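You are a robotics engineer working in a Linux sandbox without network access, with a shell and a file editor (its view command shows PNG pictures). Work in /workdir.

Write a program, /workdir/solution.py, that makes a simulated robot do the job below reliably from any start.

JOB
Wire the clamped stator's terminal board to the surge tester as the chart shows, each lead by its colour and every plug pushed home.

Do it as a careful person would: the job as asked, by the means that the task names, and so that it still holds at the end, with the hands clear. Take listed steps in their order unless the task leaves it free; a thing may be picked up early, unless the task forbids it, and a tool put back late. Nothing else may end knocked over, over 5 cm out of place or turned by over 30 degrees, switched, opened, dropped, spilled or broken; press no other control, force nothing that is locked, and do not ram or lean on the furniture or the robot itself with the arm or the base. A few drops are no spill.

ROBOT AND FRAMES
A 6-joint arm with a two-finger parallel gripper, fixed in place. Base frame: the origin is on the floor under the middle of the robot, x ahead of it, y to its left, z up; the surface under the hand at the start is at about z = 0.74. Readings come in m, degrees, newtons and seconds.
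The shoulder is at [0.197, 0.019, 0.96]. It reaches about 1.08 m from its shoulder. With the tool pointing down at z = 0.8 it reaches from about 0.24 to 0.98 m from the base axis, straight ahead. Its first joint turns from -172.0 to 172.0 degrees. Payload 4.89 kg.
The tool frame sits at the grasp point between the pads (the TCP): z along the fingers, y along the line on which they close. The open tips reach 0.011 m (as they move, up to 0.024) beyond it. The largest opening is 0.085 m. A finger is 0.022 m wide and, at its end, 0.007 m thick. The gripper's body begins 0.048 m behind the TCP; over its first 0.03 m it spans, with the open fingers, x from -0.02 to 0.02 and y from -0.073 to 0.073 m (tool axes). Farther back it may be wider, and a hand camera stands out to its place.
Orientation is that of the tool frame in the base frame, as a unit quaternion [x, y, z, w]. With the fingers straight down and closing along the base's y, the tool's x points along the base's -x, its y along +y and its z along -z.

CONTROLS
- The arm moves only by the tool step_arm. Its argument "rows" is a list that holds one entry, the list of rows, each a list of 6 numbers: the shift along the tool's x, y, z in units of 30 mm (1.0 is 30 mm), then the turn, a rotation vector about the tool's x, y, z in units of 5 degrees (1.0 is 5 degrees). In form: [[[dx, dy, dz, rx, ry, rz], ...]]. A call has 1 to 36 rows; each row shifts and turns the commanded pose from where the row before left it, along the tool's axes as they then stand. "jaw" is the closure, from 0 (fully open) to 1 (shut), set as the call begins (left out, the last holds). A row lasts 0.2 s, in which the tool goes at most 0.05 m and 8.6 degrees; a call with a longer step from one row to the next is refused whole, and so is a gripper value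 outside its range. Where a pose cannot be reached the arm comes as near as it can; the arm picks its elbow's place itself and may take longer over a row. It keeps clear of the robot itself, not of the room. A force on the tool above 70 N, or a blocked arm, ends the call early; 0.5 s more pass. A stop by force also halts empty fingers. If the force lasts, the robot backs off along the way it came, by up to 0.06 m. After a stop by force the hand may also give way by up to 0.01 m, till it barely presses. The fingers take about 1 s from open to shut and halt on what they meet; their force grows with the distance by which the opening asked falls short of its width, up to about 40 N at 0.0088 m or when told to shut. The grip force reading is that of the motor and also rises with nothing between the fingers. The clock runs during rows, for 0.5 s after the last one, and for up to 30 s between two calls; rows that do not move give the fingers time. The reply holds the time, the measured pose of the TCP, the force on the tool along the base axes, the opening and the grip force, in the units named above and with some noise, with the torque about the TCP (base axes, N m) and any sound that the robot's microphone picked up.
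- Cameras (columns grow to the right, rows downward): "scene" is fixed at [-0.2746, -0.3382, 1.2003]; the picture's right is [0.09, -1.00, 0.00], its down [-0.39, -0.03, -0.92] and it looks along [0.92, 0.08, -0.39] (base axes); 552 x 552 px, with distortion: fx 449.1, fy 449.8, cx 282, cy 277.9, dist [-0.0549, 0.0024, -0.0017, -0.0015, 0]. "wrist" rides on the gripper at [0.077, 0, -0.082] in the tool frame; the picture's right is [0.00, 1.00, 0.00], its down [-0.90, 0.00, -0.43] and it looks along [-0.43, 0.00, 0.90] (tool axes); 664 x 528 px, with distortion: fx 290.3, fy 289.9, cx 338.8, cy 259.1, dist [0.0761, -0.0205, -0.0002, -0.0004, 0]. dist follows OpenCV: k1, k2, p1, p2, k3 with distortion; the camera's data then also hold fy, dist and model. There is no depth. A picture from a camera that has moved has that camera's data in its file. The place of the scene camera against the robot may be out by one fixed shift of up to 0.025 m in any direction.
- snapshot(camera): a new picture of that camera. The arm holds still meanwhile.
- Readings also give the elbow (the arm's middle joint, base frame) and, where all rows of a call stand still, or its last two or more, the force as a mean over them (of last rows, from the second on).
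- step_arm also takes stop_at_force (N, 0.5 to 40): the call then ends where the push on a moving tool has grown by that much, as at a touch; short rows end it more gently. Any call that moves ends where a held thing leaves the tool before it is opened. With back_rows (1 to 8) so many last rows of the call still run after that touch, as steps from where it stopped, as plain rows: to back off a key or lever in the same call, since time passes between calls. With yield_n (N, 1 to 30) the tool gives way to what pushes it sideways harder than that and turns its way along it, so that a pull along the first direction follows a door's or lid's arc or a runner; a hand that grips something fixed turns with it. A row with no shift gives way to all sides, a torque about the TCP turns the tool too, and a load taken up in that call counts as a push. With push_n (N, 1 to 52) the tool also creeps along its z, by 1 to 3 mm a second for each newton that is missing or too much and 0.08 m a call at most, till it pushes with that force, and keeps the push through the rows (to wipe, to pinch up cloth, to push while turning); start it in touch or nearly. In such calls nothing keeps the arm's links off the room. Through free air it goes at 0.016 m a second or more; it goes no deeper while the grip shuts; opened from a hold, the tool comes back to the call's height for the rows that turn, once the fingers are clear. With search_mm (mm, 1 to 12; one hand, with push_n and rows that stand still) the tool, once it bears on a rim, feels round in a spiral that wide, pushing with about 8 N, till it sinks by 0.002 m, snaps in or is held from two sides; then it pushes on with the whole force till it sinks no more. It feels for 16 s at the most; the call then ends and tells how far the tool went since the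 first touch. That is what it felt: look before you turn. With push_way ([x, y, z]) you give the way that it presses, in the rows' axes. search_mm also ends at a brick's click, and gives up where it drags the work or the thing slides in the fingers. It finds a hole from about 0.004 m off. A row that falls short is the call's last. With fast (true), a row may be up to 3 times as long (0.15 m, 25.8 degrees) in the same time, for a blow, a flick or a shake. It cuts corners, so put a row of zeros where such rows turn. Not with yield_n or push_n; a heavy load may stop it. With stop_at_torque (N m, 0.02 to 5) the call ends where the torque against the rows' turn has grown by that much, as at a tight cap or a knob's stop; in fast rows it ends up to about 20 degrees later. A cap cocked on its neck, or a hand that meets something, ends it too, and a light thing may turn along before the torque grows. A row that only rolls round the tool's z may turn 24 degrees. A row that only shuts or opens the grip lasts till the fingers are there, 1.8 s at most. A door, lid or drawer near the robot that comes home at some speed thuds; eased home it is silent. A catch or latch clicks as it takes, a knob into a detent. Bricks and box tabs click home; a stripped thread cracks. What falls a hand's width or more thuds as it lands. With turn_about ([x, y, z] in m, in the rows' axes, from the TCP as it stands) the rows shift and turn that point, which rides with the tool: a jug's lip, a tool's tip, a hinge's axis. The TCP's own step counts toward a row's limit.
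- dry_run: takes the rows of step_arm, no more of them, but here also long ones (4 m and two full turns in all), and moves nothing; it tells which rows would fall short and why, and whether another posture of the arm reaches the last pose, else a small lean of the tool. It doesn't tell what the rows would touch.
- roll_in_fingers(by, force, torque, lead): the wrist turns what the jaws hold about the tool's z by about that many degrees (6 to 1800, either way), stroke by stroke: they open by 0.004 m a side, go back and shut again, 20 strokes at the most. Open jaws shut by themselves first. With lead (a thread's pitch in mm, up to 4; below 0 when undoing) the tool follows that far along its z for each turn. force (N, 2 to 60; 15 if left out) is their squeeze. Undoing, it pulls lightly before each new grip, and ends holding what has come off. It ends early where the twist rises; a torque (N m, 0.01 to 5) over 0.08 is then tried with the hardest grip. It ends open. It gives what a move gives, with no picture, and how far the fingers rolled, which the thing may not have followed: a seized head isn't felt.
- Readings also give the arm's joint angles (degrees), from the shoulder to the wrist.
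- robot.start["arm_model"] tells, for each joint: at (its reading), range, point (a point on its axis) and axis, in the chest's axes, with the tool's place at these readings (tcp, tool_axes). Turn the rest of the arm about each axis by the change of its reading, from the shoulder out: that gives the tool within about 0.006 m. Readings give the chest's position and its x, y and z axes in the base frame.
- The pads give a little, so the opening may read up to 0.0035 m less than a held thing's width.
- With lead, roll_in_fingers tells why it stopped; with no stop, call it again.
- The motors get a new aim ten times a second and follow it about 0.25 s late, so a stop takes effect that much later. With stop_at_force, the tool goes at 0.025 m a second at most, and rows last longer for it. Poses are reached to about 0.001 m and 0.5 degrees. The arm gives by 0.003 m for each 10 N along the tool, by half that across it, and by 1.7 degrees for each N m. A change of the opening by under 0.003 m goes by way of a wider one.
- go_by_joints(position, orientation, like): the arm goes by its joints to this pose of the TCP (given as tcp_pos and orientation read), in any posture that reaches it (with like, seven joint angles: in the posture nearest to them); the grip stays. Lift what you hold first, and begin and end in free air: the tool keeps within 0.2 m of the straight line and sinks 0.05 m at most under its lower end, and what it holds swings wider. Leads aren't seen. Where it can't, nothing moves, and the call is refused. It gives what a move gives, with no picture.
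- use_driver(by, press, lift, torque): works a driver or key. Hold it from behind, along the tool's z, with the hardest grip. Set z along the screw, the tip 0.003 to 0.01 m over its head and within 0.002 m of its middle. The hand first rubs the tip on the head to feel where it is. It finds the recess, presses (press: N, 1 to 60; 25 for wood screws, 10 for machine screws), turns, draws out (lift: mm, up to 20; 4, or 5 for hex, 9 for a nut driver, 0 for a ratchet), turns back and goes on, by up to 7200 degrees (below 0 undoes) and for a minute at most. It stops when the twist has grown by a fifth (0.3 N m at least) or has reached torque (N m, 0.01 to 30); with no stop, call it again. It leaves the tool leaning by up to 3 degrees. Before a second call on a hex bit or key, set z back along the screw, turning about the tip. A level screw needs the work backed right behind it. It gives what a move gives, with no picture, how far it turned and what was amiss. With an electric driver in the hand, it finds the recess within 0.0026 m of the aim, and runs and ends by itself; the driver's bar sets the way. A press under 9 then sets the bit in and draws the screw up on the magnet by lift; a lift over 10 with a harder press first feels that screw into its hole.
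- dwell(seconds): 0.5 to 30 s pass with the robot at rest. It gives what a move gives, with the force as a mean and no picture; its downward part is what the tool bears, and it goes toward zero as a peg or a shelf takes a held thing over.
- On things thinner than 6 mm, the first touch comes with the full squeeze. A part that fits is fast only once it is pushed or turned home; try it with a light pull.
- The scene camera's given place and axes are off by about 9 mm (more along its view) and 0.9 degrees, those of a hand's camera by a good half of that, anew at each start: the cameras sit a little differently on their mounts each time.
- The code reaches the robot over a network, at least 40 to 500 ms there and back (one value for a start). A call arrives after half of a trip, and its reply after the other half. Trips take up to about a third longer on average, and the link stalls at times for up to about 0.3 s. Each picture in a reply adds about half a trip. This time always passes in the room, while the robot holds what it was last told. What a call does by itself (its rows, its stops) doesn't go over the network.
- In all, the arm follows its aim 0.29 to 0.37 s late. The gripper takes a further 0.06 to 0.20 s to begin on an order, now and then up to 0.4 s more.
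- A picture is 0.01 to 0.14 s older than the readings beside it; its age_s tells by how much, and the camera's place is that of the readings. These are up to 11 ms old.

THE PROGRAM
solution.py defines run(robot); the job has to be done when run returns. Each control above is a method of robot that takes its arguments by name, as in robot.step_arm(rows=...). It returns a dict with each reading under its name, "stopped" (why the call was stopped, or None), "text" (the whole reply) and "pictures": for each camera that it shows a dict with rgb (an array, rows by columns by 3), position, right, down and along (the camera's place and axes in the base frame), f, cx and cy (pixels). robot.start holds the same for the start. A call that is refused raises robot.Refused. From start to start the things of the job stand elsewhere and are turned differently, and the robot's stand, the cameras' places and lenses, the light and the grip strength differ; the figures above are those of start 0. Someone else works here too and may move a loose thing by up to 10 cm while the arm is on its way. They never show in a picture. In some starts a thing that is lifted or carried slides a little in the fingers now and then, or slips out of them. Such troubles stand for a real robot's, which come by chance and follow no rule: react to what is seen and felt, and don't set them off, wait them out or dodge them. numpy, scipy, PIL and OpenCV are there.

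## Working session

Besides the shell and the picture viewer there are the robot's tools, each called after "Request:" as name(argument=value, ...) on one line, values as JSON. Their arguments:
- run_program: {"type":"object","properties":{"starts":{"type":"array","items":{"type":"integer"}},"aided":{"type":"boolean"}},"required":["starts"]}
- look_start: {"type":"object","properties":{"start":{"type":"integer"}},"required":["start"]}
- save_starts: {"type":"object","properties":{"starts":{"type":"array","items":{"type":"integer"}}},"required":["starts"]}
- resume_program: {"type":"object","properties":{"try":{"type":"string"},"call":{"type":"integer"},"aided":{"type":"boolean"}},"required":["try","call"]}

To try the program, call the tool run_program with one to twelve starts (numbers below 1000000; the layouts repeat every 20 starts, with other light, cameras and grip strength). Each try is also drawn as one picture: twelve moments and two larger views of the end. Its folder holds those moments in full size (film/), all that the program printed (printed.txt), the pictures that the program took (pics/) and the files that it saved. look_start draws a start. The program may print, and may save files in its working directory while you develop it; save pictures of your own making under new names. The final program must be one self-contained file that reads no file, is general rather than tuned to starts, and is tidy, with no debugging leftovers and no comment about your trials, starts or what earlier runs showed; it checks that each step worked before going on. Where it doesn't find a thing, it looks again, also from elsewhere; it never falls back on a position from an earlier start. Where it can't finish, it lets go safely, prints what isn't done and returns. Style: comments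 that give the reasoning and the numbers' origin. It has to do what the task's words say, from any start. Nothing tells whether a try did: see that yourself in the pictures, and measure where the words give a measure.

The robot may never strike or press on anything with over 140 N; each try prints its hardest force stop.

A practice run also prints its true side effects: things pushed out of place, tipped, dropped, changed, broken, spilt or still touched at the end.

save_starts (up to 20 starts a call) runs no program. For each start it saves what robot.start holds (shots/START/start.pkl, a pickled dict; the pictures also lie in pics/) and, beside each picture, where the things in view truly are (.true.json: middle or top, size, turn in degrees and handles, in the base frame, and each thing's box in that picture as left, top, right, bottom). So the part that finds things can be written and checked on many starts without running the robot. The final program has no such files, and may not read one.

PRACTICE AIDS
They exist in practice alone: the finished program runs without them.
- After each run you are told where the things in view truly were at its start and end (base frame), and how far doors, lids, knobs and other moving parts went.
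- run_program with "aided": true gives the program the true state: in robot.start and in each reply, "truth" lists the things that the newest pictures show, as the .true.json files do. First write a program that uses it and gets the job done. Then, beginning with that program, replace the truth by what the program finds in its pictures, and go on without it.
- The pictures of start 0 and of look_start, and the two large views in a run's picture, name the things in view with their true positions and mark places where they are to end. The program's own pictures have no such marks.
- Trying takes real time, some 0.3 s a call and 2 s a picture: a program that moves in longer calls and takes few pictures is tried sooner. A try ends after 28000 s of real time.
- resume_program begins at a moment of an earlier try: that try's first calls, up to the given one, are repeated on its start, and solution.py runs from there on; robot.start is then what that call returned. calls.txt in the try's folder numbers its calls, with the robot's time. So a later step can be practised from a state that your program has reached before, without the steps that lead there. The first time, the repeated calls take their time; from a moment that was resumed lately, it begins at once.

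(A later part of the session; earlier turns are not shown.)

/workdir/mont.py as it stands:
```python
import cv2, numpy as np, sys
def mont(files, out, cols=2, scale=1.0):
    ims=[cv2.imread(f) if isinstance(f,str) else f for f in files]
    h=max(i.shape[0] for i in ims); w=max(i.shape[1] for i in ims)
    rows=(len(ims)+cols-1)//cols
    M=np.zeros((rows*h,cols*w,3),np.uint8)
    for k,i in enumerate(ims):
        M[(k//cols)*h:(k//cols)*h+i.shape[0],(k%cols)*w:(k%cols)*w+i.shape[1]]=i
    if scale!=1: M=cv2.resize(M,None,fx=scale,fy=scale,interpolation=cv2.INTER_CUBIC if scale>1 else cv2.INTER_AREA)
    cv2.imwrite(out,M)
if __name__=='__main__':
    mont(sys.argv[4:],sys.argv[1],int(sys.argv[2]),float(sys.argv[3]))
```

View /workdir/v/s_a.png

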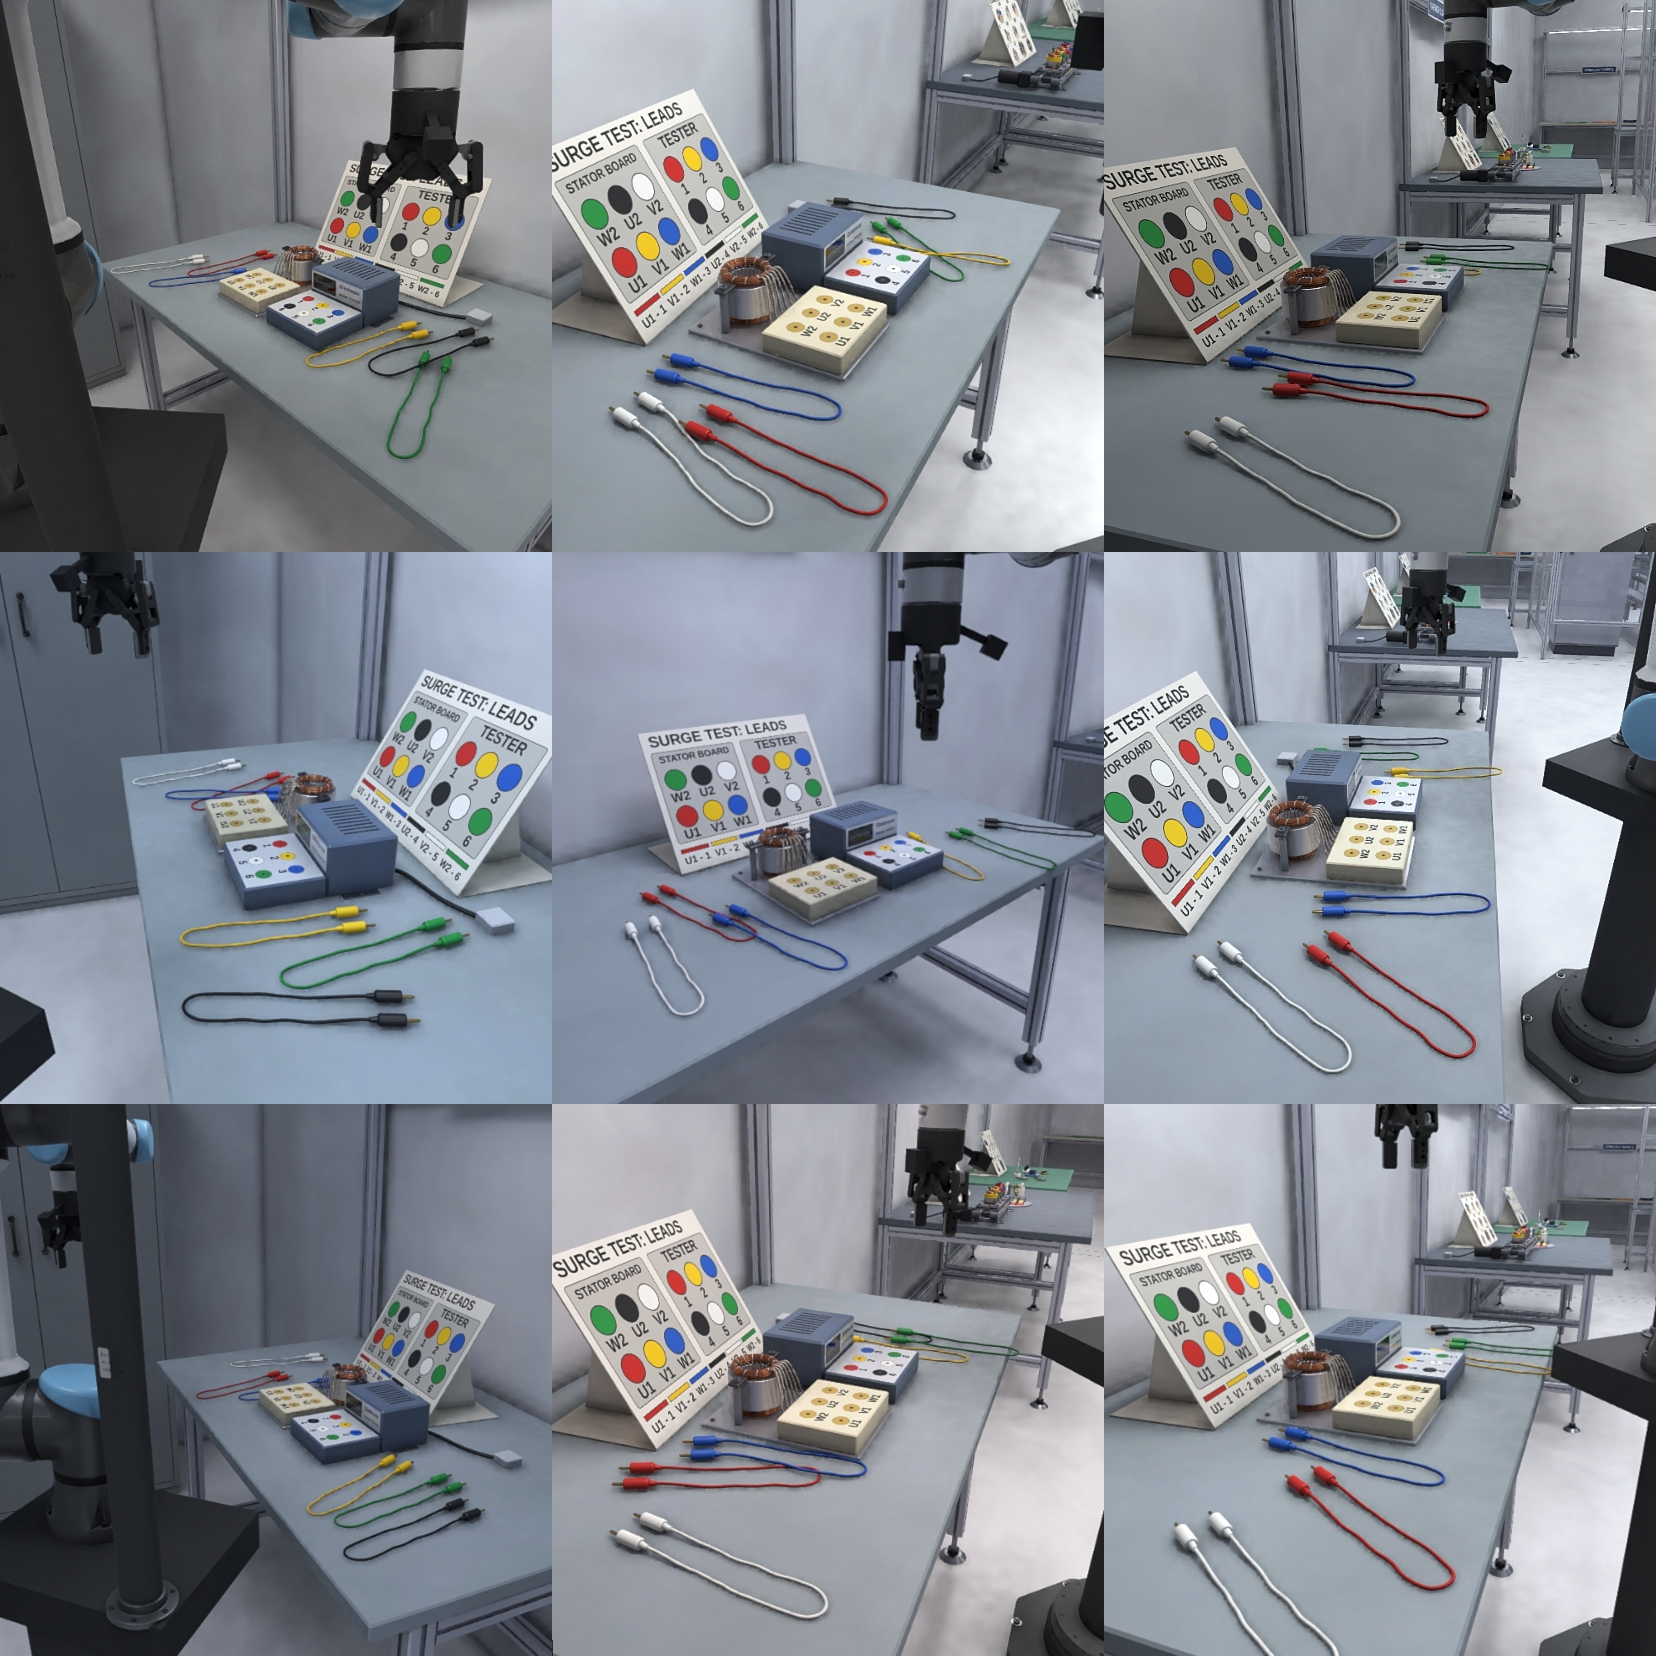

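View /workdir/v/s_b.png

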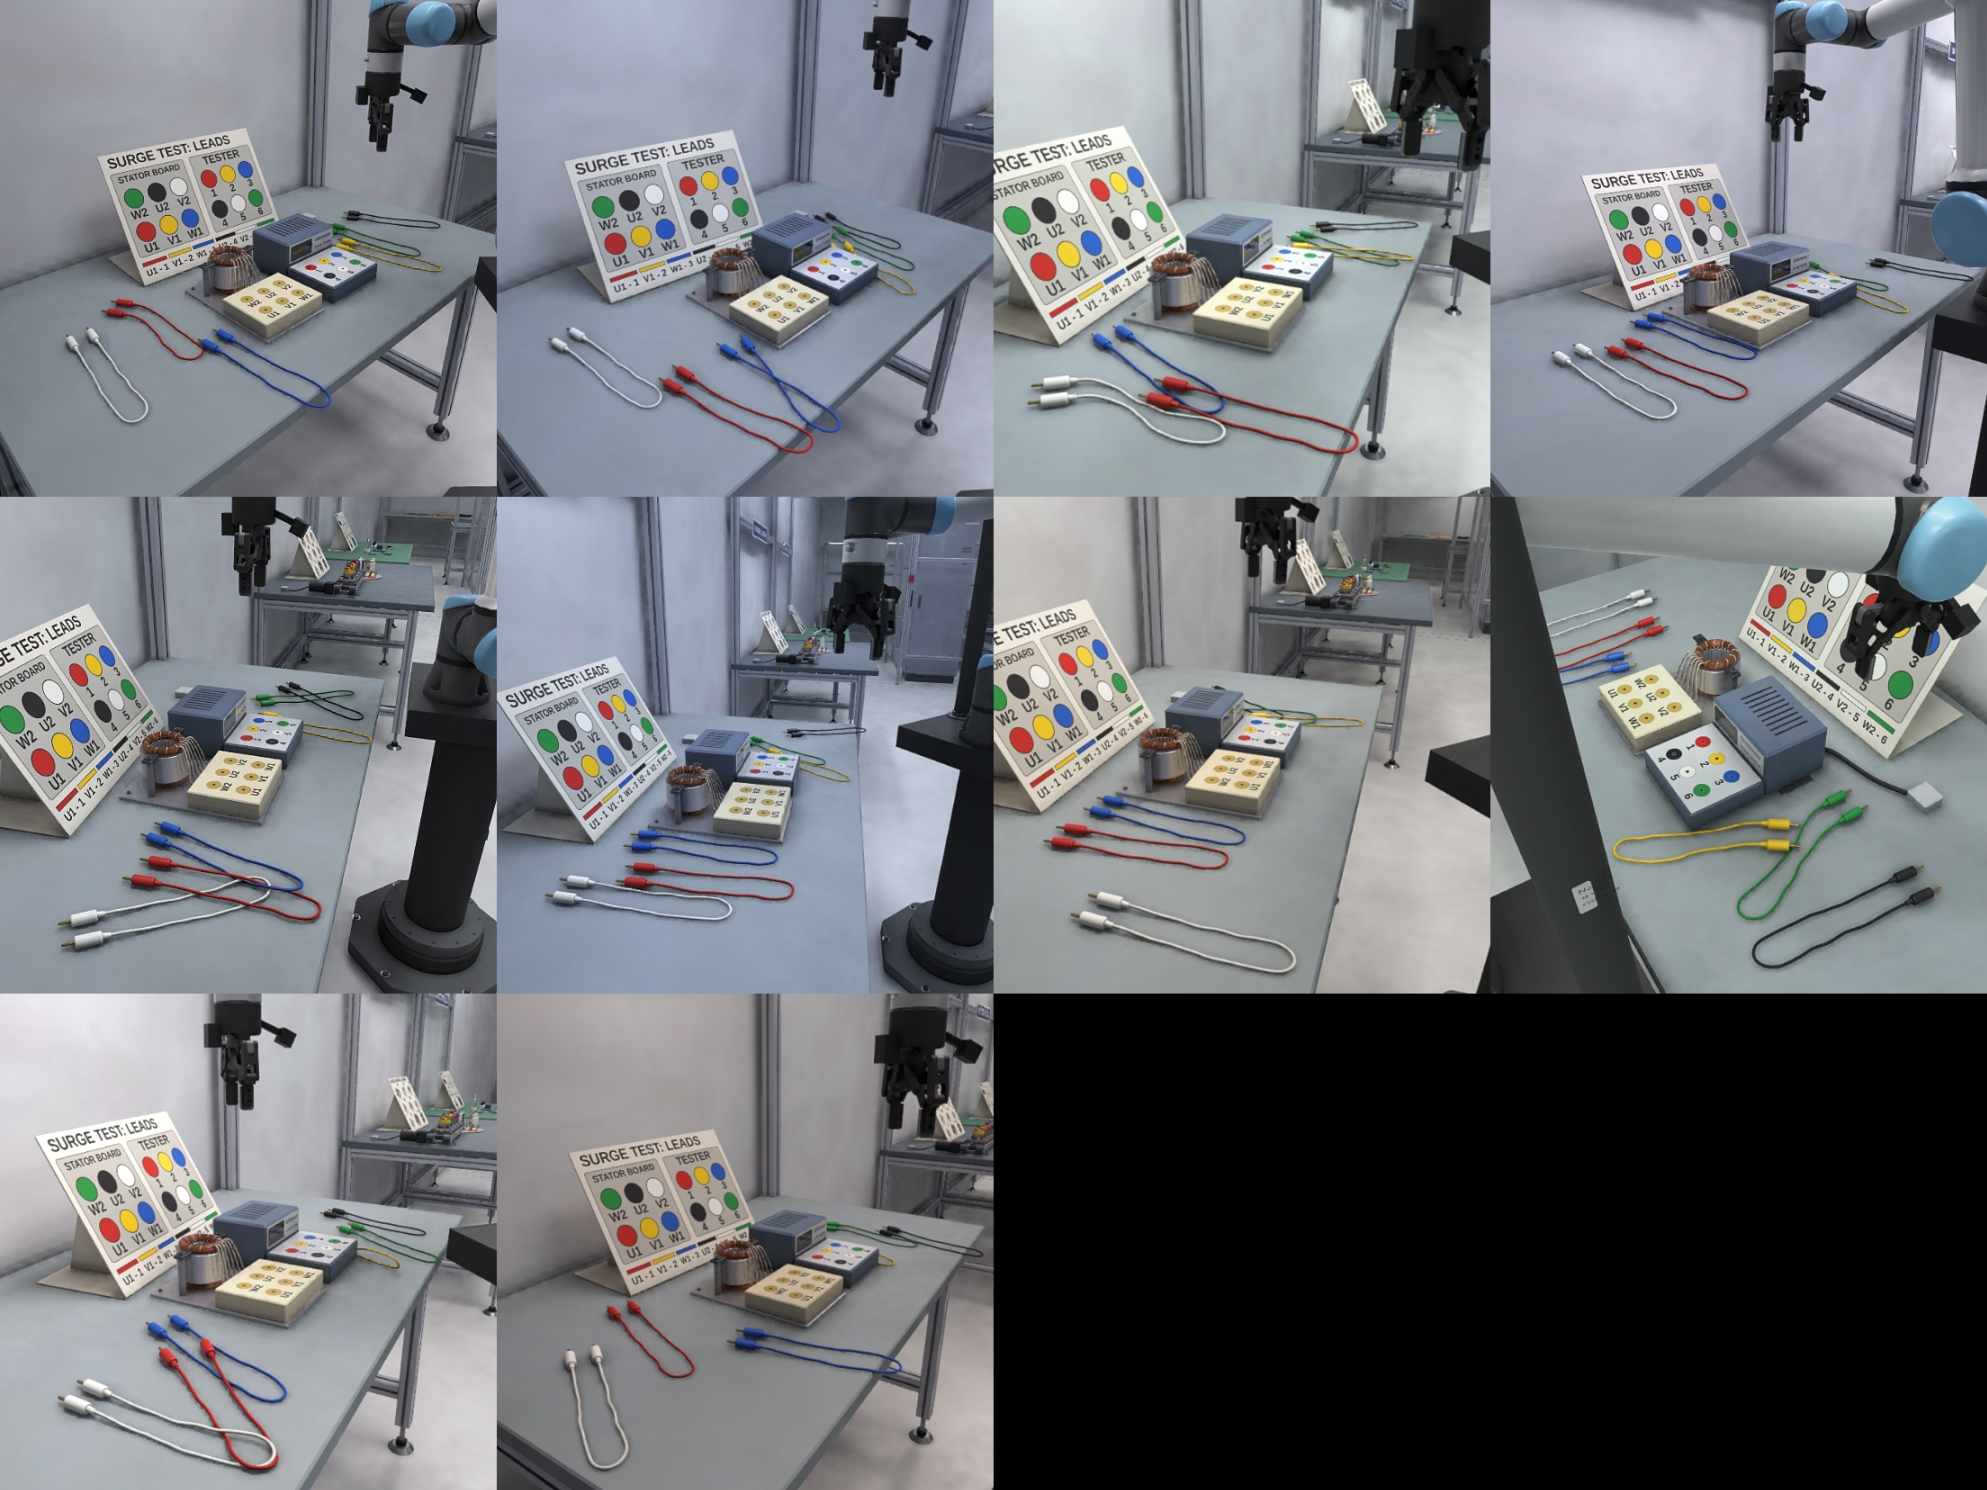

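View /workdir/v/w_a.png

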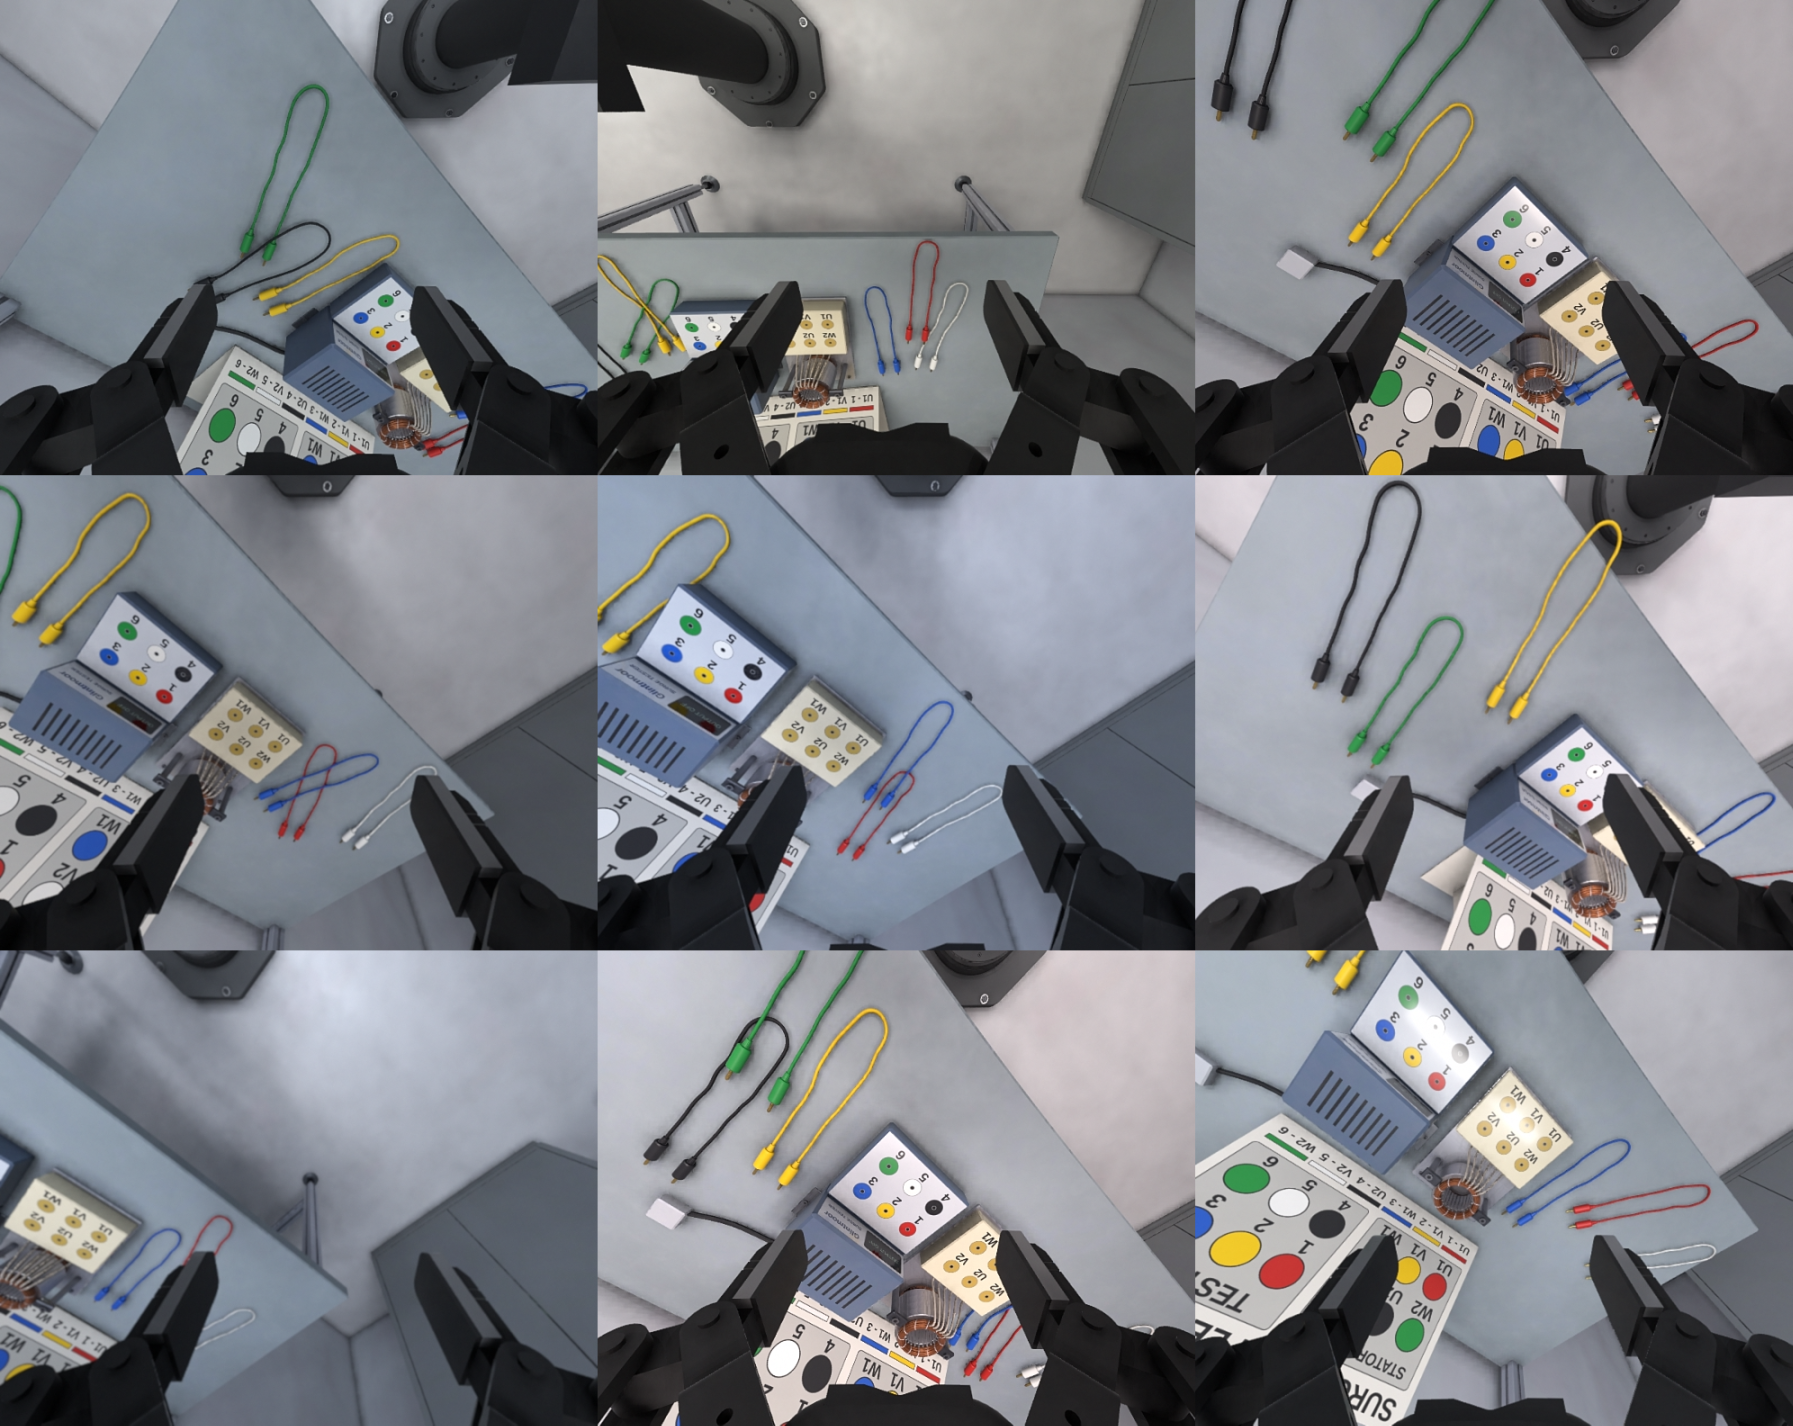

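```bash
cd /workdir; python3 - <<'E'
import pickle,json,numpy as np
for s in range(20):
    P={}
    for c in ('scene','wrist'):
        for t in json.load(open(f'shots/{s}/pics/000_{c}.true.json'))['things']:
            if 'plug' in t['name']: P[(t['name'],tuple(t['centre']))]=t
    print(s,' '.join(f"{k[0][:3]}(r{np.hypot(k[1][0]-.06,k[1][1]):.2f} a{np.degrees(np.arctan2(k[1][1],k[1][0]-.06)):.0f} y{(t['yaw']+90+180)%360-180:.0f} z{k[1][2]:.3f})" for k,t in sorted(P.items())[::2]), set(tuple(t['size']) for t in P.values()), set(t['tilt'] for t in P.values()))
E
cat > solution.py <<'E'
import numpy as np, time
from scipy.spatial.transform import Rotation as Rot
def run(robot):
    st=[robot.start]
    def move(p,R,**kw):
        r=st[0]
        p0=np.array(r['tcp_pos']);R0=Rot.from_quat(r['orientation'])
        rv=(R0.inv()*R).as_rotvec()
        n=int(max(1,np.ceil(np.linalg.norm(p-p0)/0.04),np.ceil(np.degrees(np.linalg.norm(rv))/7)))
        rows=[]
        for k in range(n):
            Rk=R0*Rot.from_rotvec(rv*k/n)
            rows.append(list(Rk.inv().apply((p-p0)/n)/0.03)+list(np.degrees(rv/n)/5))
        t=time.time()
        st[0]=robot.step_arm(rows=[rows],**kw)
        print(time.time()-t, list(st[0]['pictures']), st[0]['text'])
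    def ori(yaw,tilt):
        return Rot.from_euler('z',yaw,degrees=True)*Rot.from_euler('y',-tilt,degrees=True)*Rot.from_quat([0,1,0,0])
    def look(target,yaw,dist,tilt=-25.5):
        R=ori(yaw,tilt)
        al=R.apply([-0.43,0,0.9])
        cam=np.array(target)-al*dist
        move(cam-R.apply([0.077,0,-0.082]),R)
        t=time.time()
        r=robot.snapshot(camera='wrist')
        print(time.time()-t,r.keys(),r['text'])
    look([0.55,-0.28,0.78],-50,0.40)
    look([0.55,-0.28,0.78],-50,0.25)
    look([0.52,-0.36,0.78],-50,0.18)
    look([0.64,-0.22,0.78],-50,0.18)
    look([0.48,-0.51,0.75],-65,0.25)
    look([0.48,-0.51,0.75],-65,0.16,tilt=10)
    robot.snapshot(camera='scene')
    print(robot.dry_run(rows=[[[0,0,-1,0,0,0]]]))
E
```

```text
0 bla(r0.75 a-58 y-64 z0.747) blu(r0.75 a-9 y-74 z0.747) red(r0.87 a-12 y-51 z0.747) whi(r0.80 a1 y-69 z0.747) yel(r0.68 a-52 y-65 z0.747) {(0.015, 0.015, 0.058)} {90}
1 bla(r0.64 a-58 y92 z0.748) blu(r0.91 a-6 y-41 z0.747) red(r0.88 a1 y-41 z0.747) whi(r1.02 a-1 y-62 z0.747) yel(r0.66 a-39 y-41 z0.747) {(0.015, 0.015, 0.058)} {90, 91, 93}
2 bla(r0.75 a-9 y19 z0.747) blu(r0.85 a37 y7 z0.747) red(r0.78 a43 y-4 z0.747) whi(r0.87 a41 y-10 z0.747) yel(r0.59 a2 y19 z0.747) {(0.015, 0.015, 0.058)} {90}
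3 bla(r0.71 a-65 y-32 z0.747) blu(r0.85 a-12 y-47 z0.747) red(r0.81 a-4 y-47 z0.747) whi(r0.92 a2 y-68 z0.747) yel(r0.71 a-48 y-41 z0.747) {(0.015, 0.015, 0.058)} {90}
4 bla(r0.61 a-59 y-64 z0.747) blu(r0.82 a-7 y-62 z0.747) red(r0.92 a-4 y-19 z0.747) whi(r0.94 a5 y-35 z0.747) yel(r0.62 a-43 y-52 z0.747) {(0.015, 0.015, 0.058)} {90}
5 bla(r0.67 a-66 y-12 z0.747) blu(r0.81 a-9 y-32 z0.747) red(r0.97 a-11 y-32 z0.747) whi(r0.93 a-4 y-53 z0.747) yel(r0.68 a-46 y-57 z0.747) {(0.015, 0.015, 0.058)} {89, 90}
6 bla(r0.74 a-67 y-33 z0.747) blu(r0.71 a-11 y-35 z0.747) red(r0.75 a-3 y-81 z0.747) whi(r0.88 a-7 y-80 z0.747) yel(r0.56 a-54 y-29 z0.747) {(0.015, 0.015, 0.058)} {90}
7 bla(r0.60 a-60 y-38 z0.747) blu(r0.81 a-8 y-45 z0.747) red(r0.81 a2 y-33 z0.747) whi(r0.99 a-1 y-58 z0.747) yel(r0.57 a-41 y-23 z0.747) {(0.015, 0.015, 0.058)} {90}
8 bla(r0.69 a-51 y-48 z0.747) blu(r0.83 a-7 y-18 z0.747) red(r0.92 a-4 y-20 z0.747) whi(r0.92 a4 y-52 z0.747) yel(r0.60 a-42 y-40 z0.747) {(0.015, 0.015, 0.058)} {90}
9 bla(r0.60 a-77 y-15 z0.747) blu(r0.65 a-13 y-53 z0.747) red(r0.64 a-2 y-77 z0.747) whi(r0.78 a3 y-78 z0.747) yel(r0.48 a-59 y-47 z0.747) {(0.015, 0.015, 0.058)} {90}
10 bla(r0.68 a-62 y-15 z0.747) blu(r0.64 a0 y-39 z0.747) red(r0.86 a-7 y-12 z0.747) whi(r0.89 a0 y-50 z0.747) yel(r0.54 a-48 y-31 z0.747) {(0.015, 0.015, 0.058)} {90}
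11 bla(r0.72 a-56 y-63 z0.747) blu(r0.65 a-2 y117 z0.747) red(r0.76 a4 y-43 z0.747) whi(r0.97 a-4 y-37 z0.747) yel(r0.56 a-46 y-79 z0.747) {(0.015, 0.015, 0.058)} {90}
12 bla(r0.58 a-65 y-12 z0.747) blu(r0.80 a-10 y-67 z0.747) gre(r0.56 a-52 y-63 z0.747) red(r0.77 a3 y-43 z0.747) whi(r0.89 a-0 y-7 z0.747) {(0.015, 0.015, 0.058)} {89, 90}
13 bla(r0.46 a-31 y10 z0.747) blu(r0.68 a38 y15 z0.747) red(r0.71 a47 y8 z0.747) whi(r0.77 a47 y1 z0.747) yel(r0.43 a-9 y-17 z0.747) {(0.015, 0.015, 0.058)} {90}
14 bla(r0.40 a-10 y-33 z0.748) blu(r0.76 a54 y-13 z0.747) red(r0.81 a58 y2 z0.748) whi(r0.96 a62 y35 z0.747) yel(r0.43 a19 y-7 z0.747) {(0.015, 0.015, 0.058)} {89, 90}
15 bla(r0.55 a-57 y-20 z0.747) blu(r0.91 a-8 y-37 z0.747) red(r0.94 a-2 y-40 z0.747) whi(r1.04 a-3 y-42 z0.747) yel(r0.57 a-38 y-74 z0.747) {(0.015, 0.015, 0.058)} {90}
16 bla(r0.86 a-74 y-75 z0.747) blu(r0.75 a-30 y-48 z0.747) red(r0.79 a-24 y-39 z0.747) whi(r0.73 a-11 y-46 z0.747) yel(r0.66 a-69 y-28 z0.748) {(0.015, 0.015, 0.058)} {90}
17 bla(r0.61 a-106 y-97 z0.747) blu(r0.68 a-42 y-100 z0.747) red(r0.81 a-44 y-88 z0.747) whi(r0.91 a-40 y-89 z0.747) yel(r0.47 a-89 y-126 z0.747) {(0.015, 0.015, 0.058)} {90}
18 bla(r0.59 a-72 y-57 z0.747) blu(r0.68 a-6 y-67 z0.747) gre(r0.48 a-61 y-72 z0.747) red(r0.71 a2 y-75 z0.747) whi(r0.83 a7 y-46 z0.747) {(0.015, 0.015, 0.058)} {89, 90}
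19 bla(r0.55 a-58 y-54 z0.747) blu(r0.76 a-1 y-31 z0.747) gre(r0.70 a-51 y-27 z0.747) red(r0.96 a-9 y-66 z0.747) whi(r1.01 a0 y-77 z0.747) {(0.015, 0.015, 0.058)} {90}
```

Request:
run_program(starts=[0], aided=true)

```text
start 0: the program ran to its end; ended at 17 s after 14 calls; force stops 0; side effects: none; picture: runs/003_start0/film.png
truly, at the start (base frame, m): red test lead middle [0.843, -0.057, 0.743]; red plug middle [0.945, -0.153, 0.747], turned -141.0 degrees; red plug middle [0.915, -0.177, 0.747], turned -141.0 degrees; yellow test lead middle [0.428, -0.403, 0.743]; yellow plug middle [0.515, -0.515, 0.747], turned -155.0 degrees; yellow plug middle [0.48, -0.531, 0.747], turned -155.0 degrees; blue test lead middle [0.74, 0.011, 0.743]; blue plug middle [0.798, -0.117, 0.747], turned -164.0 degrees; black test lead middle [0.409, -0.512, 0.745]; black plug middle [0.493, -0.624, 0.747], turned -154.0 degrees; black plug middle [0.458, -0.641, 0.747], turned -154.0 degrees; white test lead middle [0.833, 0.153, 0.743]; white plug middle [0.9, 0.03, 0.747], turned -159.0 degrees; white plug middle [0.864, 0.016, 0.747], turned -159.0 degrees; green test lead middle [0.258, -0.487, 0.743]; green plug middle [0.394, -0.523, 0.747], turned -113.0 degrees
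truly, at the end (base frame, m): red test lead middle [0.843, -0.057, 0.743]; red plug middle [0.945, -0.153, 0.747], turned -141.0 degrees; red plug middle [0.915, -0.177, 0.747], turned -141.0 degrees; yellow test lead middle [0.428, -0.403, 0.743]; yellow plug middle [0.515, -0.515, 0.747], turned -155.0 degrees; yellow plug middle [0.48, -0.531, 0.747], turned -155.0 degrees; blue test lead middle [0.74, 0.011, 0.743]; blue plug middle [0.798, -0.117, 0.747], turned -164.0 degrees; black test lead middle [0.409, -0.512, 0.745]; black plug middle [0.493, -0.624, 0.747], turned -154.0 degrees; black plug middle [0.458, -0.641, 0.747], turned -154.0 degrees; white test lead middle [0.833, 0.153, 0.743]; white plug middle [0.9, 0.03, 0.747], turned -159.0 degrees; white plug middle [0.864, 0.016, 0.747], turned -159.0 degrees; green test lead middle [0.258, -0.487, 0.743]; green plug middle [0.394, -0.523, 0.747], turned -113.0 degrees
: [[0.771, 0.009, 0.742], [0.898, -0.156, 0.747], [0.928, -0.132, 0.747], [0.793, 0.029, 0.742]], 'top_z': 0.747}, {'name': 'red plug', 'centre': [0.945, -0.153, 0.747], 'size': [0.015, 0.015, 0.058], 'yaw': -141.0, 'tilt': 90, 'foot_top_z': [0.74, 0.755]}, {'name': 'red plug', 'centre': [0.915, -0.177, 0.747], 'size': [0.015, 0.015, 0.058], 'yaw': -141.0, 'tilt': 90, 'foot_top_z': [0.74, 0.755]}, {'name': 'yellow test lead', 'centre': [0.428, -0.403, 0.743], 'corners': [[0.366, -0.328, 0.742], [0.469, -0.506, 0.747], [0.504, -0.49, 0.747], [0.385, -0.314, 0.742]], 'top_z': 0.747}, {'name': 'yellow plug', 'centre': [0.515, -0.515, 0.747], 'size': [0.015, 0.015, 0.058], 'yaw': -155.0, 'tilt': 90, 'foot_top_z': [0.74, 0.755]}, {'name': 'yellow plug', 'centre': [0.48, -0.531, 0.747], 'size': [0.015, 0.015, 0.058], 'yaw': -155.0, 'tilt': 90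, 'foot_top_z': [0.739, 0.755]}, {'name': 'blue test lead', 'centre': [0.74, 0.011, 0.743], 'corners': [[0.701, 0.099, 0.742], [0.753, -0.102, 0.747], [0.79, -0.091, 0.747], [0.726, 0.106, 0.742]], 'top_z': 0.747}, {'name': 'blue plug', 'centre': [0.798, -0.117, 0.747], 'size': [0.015, 0.015, 0.058], 'yaw': -164.0, 'tilt': 90, 'foot_top_z': [0.74, 0.755]}, {'name': 'black test lead', 'centre': [0.409, -0.512, 0.745], 'corners': [[0.344, -0.448, 0.744], [0.446, -0.617, 0.747], [0.481, -0.6, 0.747], [0.382, -0.425, 0.742]], 'top_z': 0.753}, {'name': 'black plug', 'centre': [0.493, -0.624, 0.747], 'size': [0.015, 0.015, 0.058], 'yaw': -154.0, 'tilt': 90, 'foot_top_z': [0.74, 0.755]}, {'name': 'black plug', 'centre': [0.458, -0.641, 0.747], 'size': [0.015, 0.015, 0.058], 'yaw': -154.0, 'tilt': 90, 'foot_top_z': [0.739, 0.755]}, {'name': 'white test lead', 'centre': [0.833, 0.153, 0.743], 'corners': [[0.784, 0.239, 0.742], [0.854, 0.041, 0.747], [0.89, 0.055, 0.747], [0.808, 0.251, 0.742]], 'top_z': 0.747}, {'name': 'white plug', 'centre': [0.9, 0.03, 0.747], 'size': [0.015, 0.015, 0.058], 'yaw': -159.0, 'tilt': 90, 'foot_top_z': [0.74, 0.755]}, {'name': 'white plug', 'centre': [0.864, 0.016, 0.747], 'size': [0.015, 0.015, 0.058], 'yaw': -159.0, 'tilt': 90, 'foot_top_z': [0.74, 0.755]}, {'name': 'green test lead', 'centre': [0.258, -0.487, 0.743], 'corners': [[0.17, -0.437, 0.742], [0.162, -0.463, 0.742], [0.354, -0.548, 0.747], [0.369, -0.512, 0.747]], 'top_z': 0.747}, {'name': 'green plug', 'centre': [0.394, -0.523, 0.747], 'size': [0.015, 0.015, 0.058], 'yaw': -113.0, 'tilt': 90, 'foot_top_z': [0.74, 0.755]}], 'pictures': {}}
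```

```bash
cd /workdir; ls -R runs/003_start0; cut -c1-400 runs/003_start0/printed.txt | head -60; cat runs/003_start0/calls.txt | cut -c1-200; python3 mont.py v/a.png 3 1 runs/003_start0/pics/*wrist.png
```

```text
runs/003_start0:
calls.txt
film
film.png
pics
printed.txt
solution.py

runs/003_start0/film:
00_0s.png
01_0s.png
02_7s.png
03_7s.png
04_7s.png
05_14s.png
06_14s.png
07_17s.png
08_17s.png
09_17s.png
10_17s.png
11_17s.png

runs/003_start0/pics:
000_scene.json
000_scene.png
000_wrist.json
000_wrist.png
002_wrist.json
002_wrist.png
004_wrist.json
004_wrist.png
007_wrist.json
007_wrist.png
009_wrist.json
009_wrist.png
012_wrist.json
012_wrist.png
014_wrist.json
014_wrist.png
015_scene.json
015_scene.png
1.6911590099334717 [] time_s: 2.6
tcp_pos: [0.5711, -0.3055, 1.0724]
orientation: [0.413, 0.884, 0.091, -0.199]
wrist_force: [0.7, 0.1, -0.4]
wrist_torque: [0.0, 0.01, -0.03]
width: 0.0851
gripper_force: 0.0
joint angles: [-44.8, 27.9, 0.0, 62.4, 65.0, 87.9, 4.9]
elbow: [0.2078, -0.1347, 1.3342]
joints allow a turn about the tool's z of: [170.0, -180.0]
chest position: [0.0001, -0.0001, 0.96]
chest axes: [[1.0, 0.0001, -0.0001], [-0.0001, 1.0, 0.0], [0.0001, 0.0, 1.0]]
1.8528947830200195 dict_keys(['stopped', 'text', 'taken', 'truth', 'pictures']) taken
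1.0896837711334229 [] time_s: 4.6
tcp_pos: [0.5732, -0.3059, 0.9207]
orientation: [0.413, 0.883, 0.095, -0.202]
wrist_force: [-0.8, -0.4, 0.3]
wrist_torque: [0.03, 0.0, 0.04]
width: 0.0851
gripper_force: 0.0
joint angles: [-44.8, 32.3, 0.0, 78.2, 84.8, 87.6, 4.8]
elbow: [0.2231, -0.1537, 1.3207]
joints allow a turn about the tool's z of: [170.0, -180.0]
chest position: [-0.0, -0.0001, 0.96]
chest axes: [[1.0, 0.0, 0.0], [0.0, 1.0, 0.0], [0.0, 0.0, 1.0]]
1.926846981048584 dict_keys(['stopped', 'text', 'taken', 'truth', 'pictures']) taken
1.2174057960510254 [] time_s: 7.2
tcp_pos: [0.5433, -0.3835, 0.8523]
orientation: [0.41, 0.885, 0.093, -0.2]
wrist_force: [0.8, 0.2, 0.2]
wrist_torque: [0.01, -0.01, -0.03]
width: 0.0851
gripper_force: 0.0
joint angles: [-50.8, 38.9, 0.0, 77.9, 91.4, 90.5, -1.0]
elbow: [0.2327, -0.2035, 1.2899]
joints allow a turn about the tool's z of: [170.0, -170.0]
chest position: [-0.0, -0.0001, 0.96]
chest axes: [[1.0, 0.0, 0.0], [0.0, 1.0, 0.0], [0.0, 0.0, 1.0]]
2.384477376937866 dict_keys(['stopped', 'text', 'taken', 'truth', 'pictures']) taken
1.3755335807800293 [] time_s: 10.4
tcp_pos: [0.6582, -0.2475, 0.8545]
orientation: [0.413, 0.884, 0.094, -0.197]
wrist_force: [-0.2, 0.3, -0.3]
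wrist_torque: [-0.05, 0.0, 0.02]
width: 0.0851
gripper_force: 0.0
joint angles: [-36.6, 41.4, 0.0, 73.4, 90.2, 84.2, 12.1]
elbow: [0.2887, -0.1627, 1.2783]
joints allow a turn about the tool's z of: [160.0, -180.0]
chest position: [-0.0, -0.0001, 0.96]
chest axes: [[1.0, 0.0, 0.0], [0.0, 1.0, 0.0], [0.0, 0.0, 1.0]]
1.6211836338043213 dict_keys(['stopped', 'text', 'taken', 'truth', 'pictures']) taken
1.3817720413208008 [] time_s: 13.5
tcp_pos: [0.4953, -0.5431, 0.8893]
orientation: [0.524, 0.822, 0.12, -0.191]
wrist_force: [0.3, -0.3, -0.4]
wrist_torque: [-0.01, 0.03, -0.01]
width: 0.0851
gripper_force: 0.0
joint angles: [-62.7, 48.3, 0.0, 55.3, 77.6, 89.2, 2.2]
1 2.6 s step_arm
2 2.8 s snapshot
3 4.6 s step_arm
4 4.8 s snapshot
5 7.2 s step_arm
6 7.5 s snapshot
7 10.4 s step_arm
8 10.6 s snapshot
9 13.5 s step_arm
10 13.7 s snapshot
11 16.0 s step_arm
12 16.2 s snapshot
13 16.5 s snapshot
14 16.9 s dry_run
```

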